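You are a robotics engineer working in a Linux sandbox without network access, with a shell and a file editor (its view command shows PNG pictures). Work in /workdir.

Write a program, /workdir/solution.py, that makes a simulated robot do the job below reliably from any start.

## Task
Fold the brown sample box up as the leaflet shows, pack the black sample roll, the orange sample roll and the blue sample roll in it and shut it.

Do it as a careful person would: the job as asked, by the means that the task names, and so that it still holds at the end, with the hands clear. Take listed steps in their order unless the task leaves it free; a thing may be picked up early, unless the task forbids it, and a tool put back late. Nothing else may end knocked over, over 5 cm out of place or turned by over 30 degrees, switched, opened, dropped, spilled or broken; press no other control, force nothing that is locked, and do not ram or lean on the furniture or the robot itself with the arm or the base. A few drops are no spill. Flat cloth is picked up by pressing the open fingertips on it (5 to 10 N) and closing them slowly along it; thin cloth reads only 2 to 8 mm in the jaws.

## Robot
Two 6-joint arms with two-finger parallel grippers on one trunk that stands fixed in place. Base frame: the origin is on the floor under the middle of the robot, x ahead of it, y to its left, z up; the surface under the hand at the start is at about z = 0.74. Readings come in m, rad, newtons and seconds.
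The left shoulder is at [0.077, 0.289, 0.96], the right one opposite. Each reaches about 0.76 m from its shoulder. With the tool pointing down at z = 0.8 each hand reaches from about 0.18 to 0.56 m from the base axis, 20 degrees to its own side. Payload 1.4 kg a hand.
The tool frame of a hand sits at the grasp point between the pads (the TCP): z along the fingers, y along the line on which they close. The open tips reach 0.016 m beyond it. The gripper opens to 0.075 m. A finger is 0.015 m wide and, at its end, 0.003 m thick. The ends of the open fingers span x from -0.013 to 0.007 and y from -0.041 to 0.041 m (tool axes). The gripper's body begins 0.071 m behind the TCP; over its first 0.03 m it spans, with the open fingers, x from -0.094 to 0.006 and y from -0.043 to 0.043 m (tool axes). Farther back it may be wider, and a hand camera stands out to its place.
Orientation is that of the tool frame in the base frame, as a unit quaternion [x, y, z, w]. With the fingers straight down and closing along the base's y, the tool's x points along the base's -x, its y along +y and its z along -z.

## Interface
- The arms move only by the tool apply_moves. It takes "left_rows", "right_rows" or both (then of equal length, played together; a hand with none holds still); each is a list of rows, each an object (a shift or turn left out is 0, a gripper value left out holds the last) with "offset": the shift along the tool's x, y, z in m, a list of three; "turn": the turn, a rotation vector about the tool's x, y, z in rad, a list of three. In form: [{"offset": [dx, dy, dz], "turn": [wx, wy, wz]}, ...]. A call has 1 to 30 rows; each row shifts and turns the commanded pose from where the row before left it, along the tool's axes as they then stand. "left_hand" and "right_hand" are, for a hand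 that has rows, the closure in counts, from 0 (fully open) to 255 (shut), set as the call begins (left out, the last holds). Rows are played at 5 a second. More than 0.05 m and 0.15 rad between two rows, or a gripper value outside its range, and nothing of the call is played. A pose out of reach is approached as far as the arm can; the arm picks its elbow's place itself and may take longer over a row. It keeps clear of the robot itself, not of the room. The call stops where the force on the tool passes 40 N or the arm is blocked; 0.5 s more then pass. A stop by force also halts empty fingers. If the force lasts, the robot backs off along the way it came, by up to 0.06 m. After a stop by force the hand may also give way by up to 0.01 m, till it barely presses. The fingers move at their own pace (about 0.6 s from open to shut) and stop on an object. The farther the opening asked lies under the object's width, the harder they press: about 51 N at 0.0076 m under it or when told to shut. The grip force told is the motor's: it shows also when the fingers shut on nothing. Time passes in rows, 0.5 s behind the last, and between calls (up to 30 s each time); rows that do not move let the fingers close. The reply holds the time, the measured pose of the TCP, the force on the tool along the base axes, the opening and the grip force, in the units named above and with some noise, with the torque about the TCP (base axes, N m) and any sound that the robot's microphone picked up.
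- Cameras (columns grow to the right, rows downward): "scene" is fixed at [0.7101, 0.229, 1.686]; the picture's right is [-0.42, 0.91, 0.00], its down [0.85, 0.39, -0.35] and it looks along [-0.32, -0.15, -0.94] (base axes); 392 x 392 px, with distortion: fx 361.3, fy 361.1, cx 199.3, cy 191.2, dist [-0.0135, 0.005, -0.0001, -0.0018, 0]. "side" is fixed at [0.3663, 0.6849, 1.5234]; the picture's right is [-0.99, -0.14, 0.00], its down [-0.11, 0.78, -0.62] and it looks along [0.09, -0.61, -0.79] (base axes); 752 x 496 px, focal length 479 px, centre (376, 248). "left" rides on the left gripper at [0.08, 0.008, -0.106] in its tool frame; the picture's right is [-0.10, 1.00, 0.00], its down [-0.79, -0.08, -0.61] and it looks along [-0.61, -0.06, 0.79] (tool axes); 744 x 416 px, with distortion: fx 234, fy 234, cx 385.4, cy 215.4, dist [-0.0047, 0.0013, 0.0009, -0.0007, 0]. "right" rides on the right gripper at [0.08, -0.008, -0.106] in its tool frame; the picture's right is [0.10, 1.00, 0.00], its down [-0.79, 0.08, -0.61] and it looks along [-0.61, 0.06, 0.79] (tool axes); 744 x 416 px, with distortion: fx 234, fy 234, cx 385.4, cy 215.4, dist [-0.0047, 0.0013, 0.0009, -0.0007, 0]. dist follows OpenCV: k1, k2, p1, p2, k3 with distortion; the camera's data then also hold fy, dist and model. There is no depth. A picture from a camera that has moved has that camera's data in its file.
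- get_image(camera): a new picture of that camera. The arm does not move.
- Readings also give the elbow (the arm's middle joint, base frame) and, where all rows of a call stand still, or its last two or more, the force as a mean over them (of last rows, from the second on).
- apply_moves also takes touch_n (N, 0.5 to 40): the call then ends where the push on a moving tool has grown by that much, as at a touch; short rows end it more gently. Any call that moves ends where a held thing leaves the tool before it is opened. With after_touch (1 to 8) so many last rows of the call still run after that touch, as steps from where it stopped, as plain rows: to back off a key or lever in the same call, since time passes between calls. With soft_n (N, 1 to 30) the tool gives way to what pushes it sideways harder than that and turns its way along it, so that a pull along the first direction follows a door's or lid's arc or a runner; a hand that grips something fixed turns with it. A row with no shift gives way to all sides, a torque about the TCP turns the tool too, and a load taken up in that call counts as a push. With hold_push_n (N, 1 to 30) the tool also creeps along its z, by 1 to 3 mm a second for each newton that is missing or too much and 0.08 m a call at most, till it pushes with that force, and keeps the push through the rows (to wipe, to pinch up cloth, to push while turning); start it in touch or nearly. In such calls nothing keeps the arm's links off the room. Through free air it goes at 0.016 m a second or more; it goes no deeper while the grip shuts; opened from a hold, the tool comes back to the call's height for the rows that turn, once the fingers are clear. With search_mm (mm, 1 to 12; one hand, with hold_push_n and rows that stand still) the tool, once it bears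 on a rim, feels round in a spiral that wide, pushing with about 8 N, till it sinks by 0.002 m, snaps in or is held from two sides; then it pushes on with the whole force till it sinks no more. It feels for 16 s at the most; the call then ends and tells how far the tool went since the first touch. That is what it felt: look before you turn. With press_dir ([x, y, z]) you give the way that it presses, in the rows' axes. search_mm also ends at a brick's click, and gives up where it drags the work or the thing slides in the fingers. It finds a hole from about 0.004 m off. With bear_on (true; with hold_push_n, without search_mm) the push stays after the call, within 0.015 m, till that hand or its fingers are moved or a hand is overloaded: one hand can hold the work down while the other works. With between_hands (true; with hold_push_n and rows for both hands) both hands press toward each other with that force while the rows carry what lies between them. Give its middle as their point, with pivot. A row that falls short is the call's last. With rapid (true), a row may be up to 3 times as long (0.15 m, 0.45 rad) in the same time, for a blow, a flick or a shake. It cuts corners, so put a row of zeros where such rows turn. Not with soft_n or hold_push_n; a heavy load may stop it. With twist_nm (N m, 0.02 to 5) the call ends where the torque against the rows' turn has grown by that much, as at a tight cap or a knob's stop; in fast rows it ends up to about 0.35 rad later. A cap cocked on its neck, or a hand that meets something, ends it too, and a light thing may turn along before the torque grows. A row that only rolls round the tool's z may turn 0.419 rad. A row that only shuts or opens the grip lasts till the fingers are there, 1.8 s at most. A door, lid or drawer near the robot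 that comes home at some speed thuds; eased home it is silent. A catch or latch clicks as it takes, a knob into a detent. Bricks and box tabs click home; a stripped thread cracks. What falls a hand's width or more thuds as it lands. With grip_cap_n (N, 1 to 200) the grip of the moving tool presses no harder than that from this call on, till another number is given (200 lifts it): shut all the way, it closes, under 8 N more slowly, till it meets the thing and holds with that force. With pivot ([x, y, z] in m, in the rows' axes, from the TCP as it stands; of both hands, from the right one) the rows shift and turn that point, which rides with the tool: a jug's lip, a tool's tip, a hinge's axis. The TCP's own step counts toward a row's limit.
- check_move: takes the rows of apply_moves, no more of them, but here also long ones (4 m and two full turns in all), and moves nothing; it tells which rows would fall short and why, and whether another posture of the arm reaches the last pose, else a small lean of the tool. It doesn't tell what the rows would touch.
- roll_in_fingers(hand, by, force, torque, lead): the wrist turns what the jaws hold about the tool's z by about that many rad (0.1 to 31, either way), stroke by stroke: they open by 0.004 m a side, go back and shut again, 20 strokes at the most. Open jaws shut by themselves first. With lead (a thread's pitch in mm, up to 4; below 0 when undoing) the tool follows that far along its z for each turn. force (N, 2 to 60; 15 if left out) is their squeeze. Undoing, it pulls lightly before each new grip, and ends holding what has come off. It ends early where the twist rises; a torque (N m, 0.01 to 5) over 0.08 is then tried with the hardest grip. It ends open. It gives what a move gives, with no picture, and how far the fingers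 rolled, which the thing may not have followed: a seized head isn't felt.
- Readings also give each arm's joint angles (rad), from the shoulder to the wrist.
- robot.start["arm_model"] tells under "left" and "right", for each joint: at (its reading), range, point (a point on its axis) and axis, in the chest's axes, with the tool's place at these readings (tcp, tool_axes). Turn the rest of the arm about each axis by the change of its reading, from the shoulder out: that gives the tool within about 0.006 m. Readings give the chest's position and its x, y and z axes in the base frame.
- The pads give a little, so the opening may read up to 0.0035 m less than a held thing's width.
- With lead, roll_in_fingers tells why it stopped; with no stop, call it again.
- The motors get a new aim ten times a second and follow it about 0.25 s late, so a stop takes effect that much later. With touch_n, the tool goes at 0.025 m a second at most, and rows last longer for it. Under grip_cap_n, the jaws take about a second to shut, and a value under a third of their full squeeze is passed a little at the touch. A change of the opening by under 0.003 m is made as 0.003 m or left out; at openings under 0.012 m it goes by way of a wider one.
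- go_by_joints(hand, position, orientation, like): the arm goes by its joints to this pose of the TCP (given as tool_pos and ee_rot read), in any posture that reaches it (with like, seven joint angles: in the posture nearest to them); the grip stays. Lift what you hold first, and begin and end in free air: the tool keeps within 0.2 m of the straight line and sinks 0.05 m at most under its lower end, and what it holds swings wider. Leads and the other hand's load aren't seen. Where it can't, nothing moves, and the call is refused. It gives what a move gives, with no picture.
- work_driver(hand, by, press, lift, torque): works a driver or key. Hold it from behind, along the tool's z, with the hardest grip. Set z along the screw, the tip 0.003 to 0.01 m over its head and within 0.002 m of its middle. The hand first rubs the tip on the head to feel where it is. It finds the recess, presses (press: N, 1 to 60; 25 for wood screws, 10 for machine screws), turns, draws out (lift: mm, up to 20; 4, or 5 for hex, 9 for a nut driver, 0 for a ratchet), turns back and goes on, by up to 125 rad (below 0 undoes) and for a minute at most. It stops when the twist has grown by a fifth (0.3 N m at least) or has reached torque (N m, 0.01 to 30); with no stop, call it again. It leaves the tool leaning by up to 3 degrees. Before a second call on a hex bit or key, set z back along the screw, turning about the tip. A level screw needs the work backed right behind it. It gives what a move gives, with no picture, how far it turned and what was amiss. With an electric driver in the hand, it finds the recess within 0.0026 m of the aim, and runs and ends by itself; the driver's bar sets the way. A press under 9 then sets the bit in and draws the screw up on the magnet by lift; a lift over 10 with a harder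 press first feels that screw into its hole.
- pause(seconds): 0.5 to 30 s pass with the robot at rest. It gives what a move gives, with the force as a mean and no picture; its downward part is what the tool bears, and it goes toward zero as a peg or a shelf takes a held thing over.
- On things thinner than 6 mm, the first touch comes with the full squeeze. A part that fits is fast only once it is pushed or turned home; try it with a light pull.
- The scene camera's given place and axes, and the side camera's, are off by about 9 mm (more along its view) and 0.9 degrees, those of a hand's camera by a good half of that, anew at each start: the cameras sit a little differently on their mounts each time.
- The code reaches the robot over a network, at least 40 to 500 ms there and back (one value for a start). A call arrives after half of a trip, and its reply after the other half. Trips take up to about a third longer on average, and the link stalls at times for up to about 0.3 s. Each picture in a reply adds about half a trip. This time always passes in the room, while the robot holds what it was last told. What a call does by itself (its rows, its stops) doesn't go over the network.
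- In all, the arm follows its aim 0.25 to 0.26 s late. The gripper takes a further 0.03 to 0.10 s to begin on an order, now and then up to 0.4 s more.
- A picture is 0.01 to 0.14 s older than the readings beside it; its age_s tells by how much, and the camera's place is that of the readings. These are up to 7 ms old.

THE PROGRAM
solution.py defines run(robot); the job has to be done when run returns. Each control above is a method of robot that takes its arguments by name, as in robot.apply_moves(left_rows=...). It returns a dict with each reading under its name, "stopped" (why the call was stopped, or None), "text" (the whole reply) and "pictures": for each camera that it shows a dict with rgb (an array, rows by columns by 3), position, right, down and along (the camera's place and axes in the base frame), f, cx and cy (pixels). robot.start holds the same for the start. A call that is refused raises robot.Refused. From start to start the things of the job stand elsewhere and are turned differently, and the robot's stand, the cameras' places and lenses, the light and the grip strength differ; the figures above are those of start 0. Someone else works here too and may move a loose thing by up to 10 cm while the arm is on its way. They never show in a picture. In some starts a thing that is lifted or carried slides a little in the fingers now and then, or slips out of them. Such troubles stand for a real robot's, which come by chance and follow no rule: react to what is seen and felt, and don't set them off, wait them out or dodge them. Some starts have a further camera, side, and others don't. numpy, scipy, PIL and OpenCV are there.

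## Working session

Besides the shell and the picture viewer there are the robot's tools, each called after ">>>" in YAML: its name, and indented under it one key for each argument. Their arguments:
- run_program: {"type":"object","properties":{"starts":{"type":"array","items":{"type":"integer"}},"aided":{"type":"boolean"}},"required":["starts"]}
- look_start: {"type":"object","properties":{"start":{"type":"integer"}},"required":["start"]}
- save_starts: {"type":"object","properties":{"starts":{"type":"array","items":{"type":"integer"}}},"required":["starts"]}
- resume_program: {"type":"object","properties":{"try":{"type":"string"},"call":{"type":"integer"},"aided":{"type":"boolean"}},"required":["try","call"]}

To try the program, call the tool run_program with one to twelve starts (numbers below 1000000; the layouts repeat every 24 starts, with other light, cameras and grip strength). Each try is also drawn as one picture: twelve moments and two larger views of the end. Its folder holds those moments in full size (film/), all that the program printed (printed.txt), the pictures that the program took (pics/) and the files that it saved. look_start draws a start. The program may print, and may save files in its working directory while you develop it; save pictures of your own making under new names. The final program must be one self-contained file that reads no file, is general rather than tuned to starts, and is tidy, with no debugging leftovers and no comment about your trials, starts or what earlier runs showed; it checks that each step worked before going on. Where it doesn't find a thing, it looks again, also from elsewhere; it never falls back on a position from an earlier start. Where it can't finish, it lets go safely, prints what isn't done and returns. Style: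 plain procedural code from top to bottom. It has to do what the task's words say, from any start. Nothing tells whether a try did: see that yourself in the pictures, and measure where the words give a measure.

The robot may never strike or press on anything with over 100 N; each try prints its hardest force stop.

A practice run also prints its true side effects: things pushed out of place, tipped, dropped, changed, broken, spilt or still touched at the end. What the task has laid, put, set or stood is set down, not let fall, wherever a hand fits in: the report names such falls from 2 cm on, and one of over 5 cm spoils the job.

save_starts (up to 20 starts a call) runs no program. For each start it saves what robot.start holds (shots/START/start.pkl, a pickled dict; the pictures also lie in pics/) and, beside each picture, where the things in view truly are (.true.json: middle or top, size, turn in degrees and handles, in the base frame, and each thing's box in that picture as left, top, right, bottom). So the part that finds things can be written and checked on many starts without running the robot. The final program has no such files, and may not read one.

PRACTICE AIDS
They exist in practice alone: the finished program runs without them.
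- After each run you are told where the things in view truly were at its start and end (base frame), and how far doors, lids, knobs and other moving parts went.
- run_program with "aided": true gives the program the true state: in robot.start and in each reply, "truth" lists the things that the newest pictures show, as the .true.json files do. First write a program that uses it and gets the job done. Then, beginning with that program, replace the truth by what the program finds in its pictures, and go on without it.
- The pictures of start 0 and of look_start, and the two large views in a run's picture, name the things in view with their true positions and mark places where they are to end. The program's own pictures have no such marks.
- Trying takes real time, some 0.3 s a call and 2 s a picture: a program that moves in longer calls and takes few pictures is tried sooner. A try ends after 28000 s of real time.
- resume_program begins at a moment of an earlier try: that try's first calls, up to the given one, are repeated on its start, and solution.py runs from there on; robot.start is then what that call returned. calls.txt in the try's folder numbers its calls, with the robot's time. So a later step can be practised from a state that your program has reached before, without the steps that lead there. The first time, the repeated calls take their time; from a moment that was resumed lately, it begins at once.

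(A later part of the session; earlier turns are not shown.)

```bash
cd /workdir && cat src/f_front.py src/g_lid.py
```

```text
# ------------------------------------------------------------------ one hand holds the floor down, the other pushes

def clearance(tools, width, points):
    """Least gap between the gripper, at each of these poses, and the points."""
    x, y, z = np.moveaxis(carried(inverse(tools), points), -1, 0)
    y, up = np.abs(y) - width / 2, TIP[2] - z
    back = 0.0025 + np.maximum(0.18 * up, 0.43 * up - 0.0075)
    finger = np.max([x - 0.007, (-0.005 - up - x) * 0.7, -0.052 - x, -y, y - back, -up, up - 0.09], 0)
    body = np.max([x - 0.008, -0.094 - x, y + width / 2 - 0.045, 0.083 - up], 0)
    camera = np.max([x - 0.1, -x, y + width / 2 - 0.025, 0.1 - up, up - 0.15], 0)
    return np.min([finger, body, camera], 0).min(-1)


def rim_points(folds, panels):
    return np.vstack([carried(frame(panel, folds), RIMS[panel][0][::5]) for panel in panels])


def floor_holds(away):
    return hold_ways(0, 0.025 * away, away)


# ------------------------------------------------------------------ the ears

BACK_EARS, FRONT_EARS = ('left back ear', 'right back ear'), ('left front ear', 'right front ear')
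STRADDLE = 0.058
EAR_SWEEPS = [(yaw, pitch, aside, lean) for lean in (0, -12, 10) for aside in (0, -20, 20)
              for yaw, pitch in ((-90, 27), (90, -10))]


def ear_signs(ear):
    return np.sign(PANELS[ear][1])


def ear_sweep(ear, first, yaw, pitch, aside, lean):
    """The inner finger of the open jaws leads the ear round, while the outer one stays outside the side wall."""
    (su, sv), side = ear_signs(ear), PANELS[ear][0]
    tools, pushes = [], []
    for angle in np.arange(min(first, 100), 141, 5):
        flap = frame(ear, {side: max(now.folds[side], 80), ear: angle})
        turn = spin(su * Y, lean + np.interp(angle, (20, 120), (12, -4))) @ downward(yaw * sv + aside, pitch)
        tools.append(tip_at(carried(flap, (0.093 * su, 0.116 * sv, -0.005)), turn, TIP + Y * su * sv * sin(yaw) * STRADDLE / 2))
        pushes.append(flap[:3, :3] @ (Z - 0.2 * sv * Y))
    return np.array(tools), np.array(pushes)


def ear_sweep_ways(ear):
    ways = [ear_sweep(ear, 0, *each)[0][::7] for each in EAR_SWEEPS]
    return np.array([[shift(0.015 * ear_signs(ear)[0], 0, 0.05) @ way[0], *way, shift(0.05 * Z) @ way[-1]] for way in ways])


def sweep_ear(hand, ear):
    """Push the ear round, then pinch it flat on its side wall, since it springs back by half."""
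    su, sv = ear_signs(ear)
    index, suits = best_way(hand, ear_sweep_ways(ear), arm_balls(OTHER[hand], reading(OTHER[hand])))
    print('ear', index, suits)
    tools, pushes = ear_sweep(ear, now.folds[ear], *EAR_SWEEPS[index])
    start = shift(-0.012 * pushes[0]) @ tools[0]
    approach(hand, shift(0.045 * Z) @ start, STRADDLE)
    settle(hand, command_for(hand, shift(0.02 * Z) @ start))
    move(hand, trailed(hand, command_for(hand, start)), step=0.012)
    lead(hand, tools, pushes, 2, 9, 5)
    pinch = tip_at((0.078 * su, 0.056 * sv, 0.015), pose_of((0, 0, 0), tools[-1, :3, :3]))
    move(hand, *[command_for(hand, pinch)] * 5, width=0, grip_cap_n=14)
    tell('  pinched', hand)
    set_jaws(hand, 0.045)
    move(hand, command_for(hand, shift(0.05 * Z) @ pinch), step=0.02)
    look(hand)


# ------------------------------------------------------------------ tipping the box by a side wall

def tipping(sv, most):
    """Ways to hold a side wall and tip the box about its front (sv -1) or back (1) crease."""
    tips = np.array([spin(-sv * X, angle, np.array([0, 0.0866 * sv, 0])) for angle in np.linspace(0, most, 8)])
    ways = []
    for slant in most / 2 + np.array([-5, -15, 5, -25]):
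        for su, side in ((-1, 'left side'), (1, 'right side')):
            for grip in grips_on((0.099 * su, 0.05 * sv), [90 + 90 * su - su * sv * slant]):
                tool = frame(side, {side: np.clip(now.folds[side], 72, 90)}) @ grip
                ways.append([tool @ shift(-0.05 * Z), *(tips @ tool)])
    return np.array(ways)


def take_from_above(hand, tool, width=0.04):
    approach(hand, tool @ shift(-0.05 * Z), width)
    settle(hand, command_for(hand, tool @ shift(-0.03 * Z)))
    look(hand)
    move(hand, trailed(hand, command_for(hand, tool)), step=0.015)
    set_jaws(hand, 0, 60, 4)
    return 0.001 < opening(hand)


def tip_box(hand, ways, *needs):
    """Tip the box onto its front or back wall: the table bends that wall, which then stays off the table."""
    index, suits = best_way(hand, ways)
    print('tip', index, suits)
    tools = ways[index, 1:]
    if take_from_above(hand, tools[0]):
        for i, tool in enumerate(tools[1:]):
            move(hand, pushing(hand, tool, -min(3 + i, 6) * Z))
            tell('  tip', hand)
        wait(30)
        move(hand, *[command_for(hand, tool) for tool in tools[::-1]])
        carry_for(hand, shift(0.004 * Z) @ tools[0], *needs)
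    let_go(hand, tools[0], 0.04)


# ------------------------------------------------------------------ the front wall

def strip(front, top, inner):
    return frame('inner wall', {'front wall': front, 'wall top': top, 'inner wall': inner})


# front wall, wall top, inner wall; the tool's lean; the push along v and z
ROLL_OVER = [(30, 0, 0, 28, 0, 0), (55, 3, 2, 28, 1, 1), (78, 6, 4, 25, 2.5, 0), (92, 12, 9, 20, 5, -2),
             (93, 35, 12, 14, 5, -5), (93, 55, 13, 8, 1, -8), (88, 65, 25, 4, -3, -12)]
ROLL_WIDTH, ROLL_AT = 0.05, -0.03


def roll_over_ways():
    """The finger that is nearer to the lid follows one spot of the inner wall; the other ends outside the front wall."""
    ways = []
    for pitch in (25, 18, 32):
        tools = [tip_at(carried(strip(*folds), (ROLL_AT, -0.16, 0)), spin(X, lean) @ downward(0, pitch),
                        TIP + Y * (ROLL_WIDTH / 2 + 0.001)) for *folds, lean, _, _ in ROLL_OVER]
        pinch, aside = [tip_at((ROLL_AT, -0.0832, 0.015), downward(0, each)) for each in (pitch, 38)]
        start = shift(0, -0.025, 0) @ tools[0]
        ways.append([shift(0.06 * Z) @ start, start, *tools, pinch, aside, shift(0.06 * Z) @ aside])
    return np.array(ways)


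def top_press_ways():
    tools = np.array([tip_at((u, -0.082, 0.041), leaning(yaw, toward, lean)) for lean, toward in
                      ((0, 0), (12, 90), (12, 180), (20, 90), (20, 135)) for u in (0.045, 0.06) for yaw in (90, -90, 60, -60)])
    return np.stack([shift(Z * z) @ tools for z in (0, 0.04, -0.02)], 1)


def press_wall_top(hand):
    ways = top_press_ways()
    index, suits = best_way(hand, ways, arm_balls(OTHER[hand], reading(OTHER[hand])))
    print('press', index, suits)
    tool, above, _ = ways[index]
    move(hand, reading(hand), shift(0.08 * Z) @ reading(hand))
    move(hand, *[command_for(hand, each) for each in (shift(0, 0.06, 0.01) @ above, above)])
    look(hand)
    settle(hand, command_for(hand, shift(0.015 * Z) @ tool))
    for push in (5, 12, 20, 28, 35):
        move(hand, pushing(hand, tool, -push * Z), step=0.008)
        tell(f'  push {push}', hand)
    now.robot.get_image(camera=OTHER[hand])
    withdraw(hand)


def roll_front_wall_over(hand):
    ways = roll_over_ways()
    index, suits = best_way(hand, ways)
    print('roll', index, suits)
    above, start, *tools, pinch, aside, clear = ways[index]
    hold_down(OTHER[hand], floor_holds(1), ways[index], -25 * Z)
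    approach(hand, above, ROLL_WIDTH)
    settle(hand, command_for(hand, start))
    for tool, stage in zip(tools, ROLL_OVER):
        move(hand, pushing(hand, tool, [0, *stage[-2:]]), step=0.012)
        tell(f'  {stage[:3]} {(carried(tool, TIP) * 1000).round()}', hand)
    for back in range(4, 30, 2):
        if carried(in_box(hand), TIP)[2] < 0.022:
            break
        move(hand, pushing(hand, tools[-1], [0, -back, -16]), step=0.008)
        tell(f'  back {back}', hand)
    move(hand, *[pushing(hand, pinch, -3 * Z)] * 5, width=0, grip_cap_n=200)
    tell('pinch', hand)
    set_jaws(hand, 0, 14)
    move(hand, command_for(hand, aside))
    tell('aside', hand); mark('pinch')
    press_wall_top(OTHER[hand])
    set_jaws(hand, 0.04)
    move(hand, reading(hand), command_for(hand, clear))
    look(hand)


def tray_needs():
    return [*[('left', ear_sweep_ways(ear)[:, ::2]) for ear in BACK_EARS], ('right', floor_holds(-1)),
            *[('right', ear_sweep_ways(ear)[:, ::2]) for ear in FRONT_EARS], ('left', floor_holds(1))]


def roll_over_needs():
    return [('left', floor_holds(1)), ('left', top_press_ways()), ('right', roll_over_ways()[:, 1::2])]


def wall_holds():
    return np.array([frame(side, {side: np.clip(now.folds[side], 60, 90)}) @ grip
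                     for slant in (0, 20, -20) for spot in (0.03, -0.03)
                     for su, side in ((-1, 'left side'), (1, 'right side')) if now.folds[side] > 50
                     for grip in grips_on((0.099 * su, spot), [90 + 90 * su + slant])])


def move_box_for(*needs):
    """Take the box by a side wall and set it where it suits the needs."""
    hand = 'left'
    for _ in range(3):
        worth = rate_places(*needs)
        if min(room(now.box), *[best_way(each, ways)[1] for each, ways in needs]) > 0.6 * worth.max():
            return
        start, goal = place_of(now.box), PLACES[(worth - 0.5 * journey(PLACES)).argmax()]
        tools = wall_holds()
        ways = np.stack([tools, tools @ shift(-0.05 * Z)], 1)
        suits = np.minimum.accumulate(rate(hand, lying_at(np.linspace(start, goal, 5)), ways))
        tool = tools[(np.minimum(suits, 0.5).clip(0).sum(0) - rank(ways)).argmax()]
        if take_from_above(hand, tool):
            tool = shift(0.004 * Z) @ tool
            carry_for(hand, tool, *needs)
        let_go(hand, tool, 0.04)


# ------------------------------------------------------------------ the back wall, and the lid's wings and flap

WINGS = ('right lid wing', 'left lid wing')
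BACK = shift(-0.045 * Z)
NOSE = spin(X, 25, np.array([0, -0.088, 0]))


def front_holds():
    tools = np.array([tip_at((u, -0.083, 0.018), downward(yaw, pitch)) for pitch in (15, 0, 28)
                      for u in (0, -0.03) for yaw in (0, 180)])
    return np.stack([tools, tools @ BACK, shift(-0.015 * Z) @ tools, NOSE @ tools], 1)


def hold_front(work):
    """Grip the finished front wall and press it on the table, clear of the poses at which the left hand will work."""
    ways = front_holds()
    index, suits = best_way('right', ways, arm_balls('left', now.box @ work))
    print('front hold', index, suits)
    now.hold = ways[index, 0]
    take_from_above('right', now.hold)
    bear_down()


def bear_down():
    move('right', pushing('right', now.hold, -14 * Z), step=0.012)


def led(panel, grip, stages):
    """Tool poses that lead a held panel through stages of the back wall's angle and its own."""
    return [frame(panel, {**now.folds, 'back wall': back - now.folds['lid'], panel: angle}) @ grip for back, angle in stages]


def with_ends(tools):
    return [tools[0] @ BACK, *tools, tools[-1] @ BACK]


def swing_ways():
    stages = [(tilt, 0) for tilt in (45, 58, 70, 83, 97, 80, 62)]
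    first = NOSE @ frame('lid flap', {**now.folds, 'lid flap': now.folds['lid flap'] + 15})
    return np.array([with_ends([first @ grip, *led('lid flap', grip, stages)])
                     for grip in grips_on((0, 0.3), -90 + np.array([0, 15, -15, 30, -30]))])


def raise_back_wall():
    """The right hand tips the box forward, so that the left can take the lid by its flap and swing it up."""
    index, suits = best_way('left', swing_ways())
    print('swing', index, suits)
    _, first, *tools, clear = swing_ways()[index]
    move('right', *[command_for('right', shift(0.003 * Z) @ blend(now.hold, NOSE @ now.hold, part)) for part in (0, 1)])
    flat, now.box = now.box, now.box @ NOSE
    take_from_above('left', inverse(NOSE) @ first)
    tell('  taken', 'left')
    now.seen['left'], now.box = now.seen['left'] @ inverse(NOSE), flat
    move('left', command_for('left', blend(first, tools[0], 0.5)))
    move('right', command_for('right', now.hold))
    bear_down()
    turn_held(tools, clear, 2, 30)


def turn_held(tools, clear, back, seconds):
    """Lead a held panel through these poses; keep it a while at the one before the last few, which bring it back."""
    for tool in tools[:-back]:
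        move('left', command_for('left', tool)); tell('  ', 'left')
    settle('left', command_for('left', tools[-back - 1])); tell('  settled', 'left')
    for _ in range(seconds // 30):
        wait(30)
    tell('  held', 'left')
    move('left', *[command_for('left', tool) for tool in tools[-back:]])
    set_jaws('left', 0.025)
    move('left', command_for('left', clear))
    look('left')


def lid_tilt():
    return now.folds['back wall'] + now.folds['lid']


def wing_ways(wing, rest):
    su, first = np.sign(PANELS[wing][1][0]), now.folds[wing] + 10
    return np.array([with_ends(led(wing, grips_on((0.094 * su, 0.257), [-90 - su * slant])[int(su > 0)],
                                   [(rest, first), *[(rest + (top - rest) * part, first + (148 - first) * turned) for part, turned in
                                                     ((0.5, 0.2), (0.9, 0.4), (1, 0.6), (1, 0.8), (1, 1), (1, 0.8))], (top - 10, 92)]))
                     for slant in (22, 16, 30) for top in (85, 75, 62)])


def flap_ways(rest):
    first = now.folds['lid flap'] + 15
    return np.array([with_ends(led('lid flap', grip, [*zip(np.linspace(rest, low, 6), np.linspace(first, 148, 6)),
                                                     (low + 10, 115), (rest - 5, 90)]))
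                     for low in (28, 20) for grip in grips_on((0, 0.3), -90 + np.array([0, 15, -15, 30, -30]))])


def fold_in_air(ways, seconds):
    """Take a panel of the raised lid by its faces, turn it well past square and keep it there a while."""
    index, suits = best_way('left', ways, arm_balls('right', reading('right')))
    print('air', index, suits)
    _, first, *tools, clear = ways[index]
    take_from_above('left', first, 0.045)
    tell('  taken', 'left')
    turn_held(tools, clear, 2, seconds)


def shift_held(*needs):
    """Carry the box by its front wall to where it suits the needs."""
    needs = (*needs, ('right', np.array([[now.hold, shift(-0.015 * Z) @ now.hold]])))
    if min(room(now.box), *[best_way(hand, ways)[1] for hand, ways in needs]) < 0.15:
        before, lifted = now.seen['right'], shift(0.004 * Z) @ now.hold
        move('right', command_for('right', lifted))
        carry_for('right', lifted, *needs)
        now.box = now.seen['right'] @ inverse(before) @ now.box
        bear_down()


# ------------------------------------------------------------------ shutting the lid

def lid_push(first, lean, aside):
    """The shut fingers behind the lid, low enough that their friction keeps the back of the box on the table."""
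    tools, pushes = [], []
    for tilt in np.arange(first, 182, 4):
        back = min(tilt, 90)
        lid = frame('lid', {'back wall': back, 'lid': tilt - back})
        turn = spin(-X, lean - np.interp(tilt, (70, 150), (0, lean - 25))) @ downward(0, aside)
        spot = (0, np.interp(tilt, (80, 140), (0.205, 0.19)), -0.003 - np.interp(tilt, (50, 125 - lean), (0.025, 0)))
        tools.append(tip_at(carried(lid, spot), turn))
        pushes.append(lid[:3, :3] @ (Z - np.interp(tilt, (120, 170), (0.6, 0.1)) * Y))
    return np.array(tools), np.array(pushes)


LID_PUSHES = [(lean, aside) for lean in (50, 42) for aside in (0, 15, 28)]


def lid_push_ways():
    ways = [lid_push(55, *each)[0][::6] for each in LID_PUSHES]
    return np.array([[shift(0, 0.1, 0.07) @ way[0], shift(0.03 * Y) @ way[0], *way] for way in ways])


def stop_ways():
    tools = np.array([tip_at((0, -0.094, 0.012), leaning(yaw, -90 + aside, lean))
                      for lean in (35, 25) for aside in (0, -25, 25) for yaw in (0, 90, 45)])
    return np.stack([tools, shift(0, -0.02, 0.06) @ tools], 1)


def lid_press_ways():
    return hold_ways(0, -0.06, -1) + shift(0.038 * Z) - np.eye(4)


def shut_lid():
    index, suits = best_way('left', lid_push_ways())
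    print('shut', index, suits)
    way = lid_push_ways()[index]
    tools, pushes = lid_push(lid_tilt(), *LID_PUSHES[index])
    stop, above = stop_ways()[best_way('right', stop_ways())[0]]
    approach('right', above, 0)
    settle('right', command_for('right', stop))
    approach('left', way[0], 0, 0.95)
    move('left', command_for('left', way[1]))
    lead('left', tools, pushes, 3, 12)
    look('left'); mark('down')
    index, suits = best_way('right', lid_press_ways(), arm_balls('left', reading('left')))
    print('press', index, suits)
    tool, higher, _ = lid_press_ways()[index]
    move('right', command_for('right', above), command_for('right', higher))
    look('right')
    for push in (0, 8, 16, 25):
        move('right', pushing('right', tool, -push * Z), step=0.012); tell(f'  press {push}', 'right')
    withdraw('left')
    withdraw('right')
```

```bash
cd /workdir && cat src/z_dev.py exp/h2.py
```

```text
# ================= development overlay
import pickle, base64, time
np.set_printoptions(precision=3, suppress=True, linewidth=200)
OLD = {}; exec(OLDSRC, OLD); SH = OLD['SH']; TR = {}
class Spy:
    def __init__(s, robot, n): s.r = robot; s.n = n; s.start = robot.start; s.note(robot.start, 'start')
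    def note(s, r, name):
        tr = r.get('truth')
        if tr: TR.update({t['name'].replace('brown sample box', '').strip(): t for t in (tr['things'] if isinstance(tr, dict) else tr)})
        with open('log.pkl', 'ab') as f: pickle.dump((s.n, name, {k: v for k, v in r.items() if k != 'pictures'}, dict(getattr(now, 'command', {})), dict(TR)), f)
        ex = [l for l in r['text'].split('\n') if l and not l.startswith(('left_', 'right_', 'chest', 't:', 'stopped')) and 'allow a turn' not in l and 'stops so far' not in l]
        if name == 'apply_moves' and (ex or r['stopped']): print('   |', s.n, str(r['stopped'] or '')[:80], ' / '.join(ex)[:170])
    def __getattr__(s, name):
        def call(**kw):
            s.n += 1; r = getattr(s.r, name)(**kw); s.note(r, name); return r
        return call
def tfolds(): return {k: TR[k]['now'] if k in TR else 0 for k in SH}
def tbox(): return lying(*TR['']['centre'][:2], TR['']['yaw'])
def tell(tag='', hand=None):
    s = f"{now.robot.n} {tag} " + ' '.join(f'{SH[k]}{v:.0f}' for k, v in tfolds().items() if abs(v) > 2.5 and (not WATCH or SH[k] in WATCH)) + ' box %.3f %.3f %.0f' % (*TR['']['centre'][:2], TR['']['yaw']) + (' tilt%d' % TR['']['tilt'] if TR['']['tilt'] else '')
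    if hand: s += f" tip{(carried(in_box(hand), TIP) * 1000).round().astype(int).tolist()} w{opening(hand) * 1000:.1f} F{(now.box[:3, :3].T @ now.reply[hand + '_contact_force']).round().astype(int).tolist()}".replace(', ', ',')
    print(s)
WATCH = []
def tup(T): return T[:3, 3].copy(), T[:3, :3].copy()
def look(hand):
    cam = now.robot.get_image(camera=hand)['pictures'][hand]; po = OLD['toolof'](hand, cam); w = opening(hand)
    if hand not in now.white:
        c = OLD['find_tips'](cam, po, w); print('tips', hand, c[0] * 1000, c[2]); now.tips[hand], now.white[hand] = c[:2]
    now.folds = tfolds()
    if TR['']['tilt'] < 6: now.box = tbox()
    f = OLD['fit']([(cam, *OLD['colours'](cam, now.white[hand]), OLD['gripper_mask'](cam, (po[0] + po[1] @ now.tips[hand], po[1]), w).astype(np.float32))], tup(now.box), {SH[k]: v for k, v in now.folds.items()}, {})
    if f is None or f['found'] < 25: print('   poor fit', f and f['found'])
    if f is not None: now.seen[hand] = pose_of(*f['box'])
def room(boxes):
    return np.minimum((0.605 - carried(boxes, corners(now.folds))[..., 0].max(-1)) / 0.02, (carried(boxes, (0, 0.068, 0))[..., 0] - 0.28) / 0.03)
def mark(name):
    tell('MARK ' + name); pickle.dump((now.robot.n, {k: v for k, v in vars(now).items() if k not in ('robot', 'reply')}, TR), open(f'state_{name}.pkl', 'wb'))
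def traced(name):
    f = globals()[name]
    def g(*a, **k):
        r = f(*a, **k); tell(name + ('' if r is None else f'={r}'), a[0] if a and isinstance(a[0], str) and a[0] in SIGN else None); return r
    globals()[name] = g
def begin(robot):
    n = 0
    if STATE: n, st, tr = pickle.loads(base64.b64decode(STATE)); vars(now).update(st); TR.update(tr)
    now.robot = Spy(robot, n); now.reply = robot.start
    if 'left_tool_pos' not in now.reply: now.reply = now.robot.pause(seconds=0.5)
    if not STATE:
        now.command = {h: reading(h) for h in SIGN}; now.tips = {h: np.zeros(3) for h in SIGN}; now.white = {}; now.box, now.folds = tbox(), tfolds(); now.seen = {h: now.box for h in SIGN}
def calib(hand):
    set_jaws(hand, 0.075); travel(hand, shift(0.36, 0.3 * SIGN[hand], 0.85) @ downward(0)); look(hand)
for n in ('drag_to','hold_down','break_crease','sweep_side','sweep_ear','hold_front','raise_back_wall','fold_in_air','shift_held','shut_lid'): traced(n)
def tray(robot):
    park('right'); calib('left'); calib('right'); park('right'); WATCH[:]='LS RS BW'.split()
    drag_for(*[n for s in SIDES for n in heave_needs(s,'left')+[('left',side_sweep_ways(s)),('right',side_holds(s))]]); park('left'); mark('placed')
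    for s in SIDES: break_crease(s,'left')
    mark('broken')
    if min(now.folds[s] for s in SIDES)<6: return
    for s in SIDES: sweep_side(s,156)
    mark('sides'); WATCH[:]='LS RS LBE RBE'.split()
    if min(now.folds[s] for s in SIDES)<60: return
    hold_down('right',floor_holds(-1),np.vstack([ear_sweep_ways(s)[0] for s in BACK_EARS]),-22*Z)
    for e in BACK_EARS: sweep_ear('left',e)
    mark('be')
def lid(robot):
    WATCH[:]='LBE RBE BW LID FL LW RW'.split()
    park('right'); park('left')
    hold_down('right',floor_holds(-1),np.vstack([ear_sweep_ways(s)[0] for s in BACK_EARS]),-22*Z)
    for e in BACK_EARS: sweep_ear('left',e)
    park('left'); withdraw('right'); mark('be'); WATCH[:]='BW LID FL LW RW'.split()
    hold_front(swing_ways()[0]); shift_held(('left',swing_ways()))
    raise_back_wall(); mark('bw')
    if lid_tilt()<40: return
    for w,sec in zip(WINGS,(30,90)):
        shift_held(('left',wing_ways(w,lid_tilt()))); fold_in_air(wing_ways(w,lid_tilt()),sec); mark(w[0]+'w')
    shift_held(('left',flap_ways(lid_tilt()))); fold_in_air(flap_ways(lid_tilt()),60); mark('flap')
def run(robot):
    begin(robot); (lid if STATE else tray)(robot)
```

>>> resume_program:
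  try: "055_start16"
  call: 381
  aided: true

```text
start 16: the program ran to its end; ended at 758 s after 78 calls; force stops 0; side effects: sample box front is still touched; sample box inner is still touched; picture: runs/058_start16/film.png
truly, at the start (base frame, m): brown sample box middle [0.401, 0.112, 0.741], turned 2.0 degrees; black sample roll middle [0.259, -0.205, 0.752], turned -180.0 degrees; brown sample box inside top [0.401, 0.114, 0.743], turned 2.0 degrees; orange sample roll middle [0.545, -0.114, 0.752], turned 149.0 degrees; blue sample roll middle [0.496, -0.197, 0.752], turned -14.0 degrees; brown sample box left side middle [0.301, 0.109, 0.741], turned to 0.0 degrees (shut 90.0, open 0.0); brown sample box left front ear middle [0.305, 0.003, 0.741], turned to 0.0 degrees (shut 90.0, open 0.0); brown sample box left back ear middle [0.298, 0.214, 0.741], turned to 0.0 degrees (shut 90.0, open 0.0); brown sample box front wall middle [0.405, 0.007, 0.741], turned to -0.0 degrees (shut 90.0, open 0.0); brown sample box inner wall middle [0.406, -0.038, 0.741], turned to 0.0 degrees (shut 90.0, open 0.0); brown sample box wall top middle [0.406, -0.016, 0.741], turned to 0.0 degrees (shut 90.0, open 0.0); brown sample box back wall middle [0.398, 0.218, 0.741], turned to -0.0 degrees (shut 90.0, open 0.0); brown sample box right side middle [0.502, 0.116, 0.741], turned to 0.0 degrees (shut 90.0, open 0.0); brown sample box right front ear middle [0.505, 0.009, 0.741], turned to 0.0 degrees (shut 90.0, open 0.0); brown sample box left lid wing middle [0.303, 0.318, 0.741], turned to 0.0 degrees (shut 90.0, open 0.0); brown sample box right back ear middle [0.498, 0.221, 0.741], turned to 0.0 degrees (shut 90.0, open 0.0)
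truly, at the end (base frame, m): brown sample box middle [0.422, 0.101, 0.745], turned -2.0 degrees; black sample roll middle [0.259, -0.205, 0.752], turned -180.0 degrees; brown sample box inside top [0.422, 0.103, 0.747], turned -2.0 degrees; orange sample roll middle [0.545, -0.114, 0.752], turned 149.0 degrees; blue sample roll middle [0.496, -0.197, 0.752], turned -14.0 degrees; brown sample box inner wall middle [0.419, 0.02, 0.762], turned to 96.6 degrees (shut 90.0, open 0.0); brown sample box front wall middle [0.419, 0.013, 0.761], turned to 89.4 degrees (shut 90.0, open 0.0); brown sample box wall top middle [0.419, 0.016, 0.78], turned to 84.1 degrees (shut 90.0, open 0.0); brown sample box left front ear middle [0.36, 0.019, 0.761], turned to 89.5 degrees (shut 90.0, open 0.0); brown sample box lid flap middle [0.429, 0.345, 0.896], turned to 1.4 degrees (shut 90.0, open 0.0); brown sample box left side middle [0.34, 0.103, 0.764], turned to 88.6 degrees (shut 90.0, open 0.0); brown sample box right side middle [0.503, 0.098, 0.764], turned to 89.8 degrees (shut 90.0, open 0.0); brown sample box left lid wing middle [0.336, 0.281, 0.83], turned to 0.5 degrees (shut 90.0, open 0.0); brown sample box lid middle [0.427, 0.277, 0.828], turned to 9.5 degrees (shut 90.0, open 0.0); brown sample box left back ear middle [0.364, 0.188, 0.768], turned to 83.5 degrees (shut 90.0, open 0.0); brown sample box right back ear middle [0.484, 0.184, 0.768], turned to 83.7 degrees (shut 90.0, open 0.0)
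truly, parts that move: brown sample box left side turns from 90 (shut) to 0 (open) degrees: 0 at the start, 0 to 88.6 on the way, 88.6 at the end; brown sample box left front ear turns from 90 (shut) to 0 (open) degrees: 0 at the start, 0 to 90 on the way, 89.5 at the end; brown sample box left back ear turns from 90 (shut) to 0 (open) degrees: 0 at the start, 0 to 156.4 on the way, 83.5 at the end; brown sample box front wall turns from 90 (shut) to 0 (open) degrees: -0 at the start, -0 to 90.6 on the way, 89.4 at the end; brown sample box inner wall turns from 90 (shut) to 0 (open) degrees: 0 at the start, 0 to 96.6 on the way, 96.6 at the end; brown sample box wall top turns from 90 (shut) to 0 (open) degrees: 0 at the start, 0 to 85.2 on the way, 84.1 at the end; brown sample box back wall turns from 90 (shut) to 0 (open) degrees: -0 at the start, -1 to -0 on the way, -0 at the end; brown sample box right side turns from 90 (shut) to 0 (open) degrees: 0 at the start, 0 to 92 on the way, 89.8 at the end
hold 0 0.6
390 hold_down LBE71 RBE66 box 0.398 0.162 -6 tip[-6,-36,0] w0.0 F[-2,0,20]
ear 7 0.5505882352941176
398   5 8 f2.0 LBE115 RBE67 box 0.398 0.162 -6 tip[-97,82,32] w58.3 F[-2,0,0]
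399   13 13 f0.0 LBE138 RBE67 box 0.398 0.162 -6 tip[-95,67,31] w58.3 F[-3,0,2]
400   pinched LBE156 RBE67 box 0.398 0.162 -6 tip[-89,57,25] w34.8 F[-1,1,0]
403 sweep_ear LBE84 RBE67 box 0.398 0.162 -6 tip[-91,59,73] w44.7 F[4,0,-1]
ear 6 0.5576470588235294
411   5 8 f2.0 LBE84 RBE85 box 0.398 0.162 -6 tip[63,79,25] w57.7 F[2,1,-1]
412   13 12 f0.8 LBE84 RBE81 box 0.398 0.162 -6 tip[69,63,27] w57.7 F[3,0,-1]
413   14 14 f2.3 LBE84 RBE81 box 0.398 0.162 -6 tip[83,57,32] w57.7 F[-1,1,-1]
414   pinched LBE84 RBE81 box 0.398 0.162 -6 tip[71,54,23] w28.1 F[0,1,2]
417 sweep_ear LBE84 RBE81 box 0.398 0.162 -6 tip[62,59,62] w45.2 F[0,0,-2]
420 MARK be LBE84 RBE81 box 0.398 0.161 -6
front hold 0 0.6
430 hold_front  box 0.398 0.164 -5
433 shift_held  box 0.424 0.086 -2
swing 7 0.5066666666666666
443   taken FL14 box 0.432 0.085 -2 tilt25 tip[3,300,8] w2.0 F[0,0,1]
447    LID21 box 0.424 0.109 -1 tilt5 tip[-6,247,159] w2.0 F[2,3,1]
448    LID26 box 0.423 0.108 -1 tilt5 tip[-3,209,188] w2.0 F[3,3,0]
449    LID27 box 0.423 0.108 -1 tilt5 tip[-1,169,207] w2.0 F[1,1,-2]
450    LID28 box 0.422 0.108 0 tilt5 tip[-1,122,219] w2.0 F[6,2,0]
451    LID25 box 0.422 0.108 0 tilt6 tip[0,69,219] w2.0 F[-2,4,-5]
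454   settled LID24 box 0.424 0.106 -1 tilt4 tip[3,61,213] w2.0 F[7,0,1]
455   held LID23 box 0.422 0.102 -2 tilt4 tip[2,59,214] w2.0 F[5,0,0]
459 raise_back_wall LID10 box 0.422 0.101 -2 tilt3
459 MARK bw LID10 box 0.422 0.101 -2 tilt3
```

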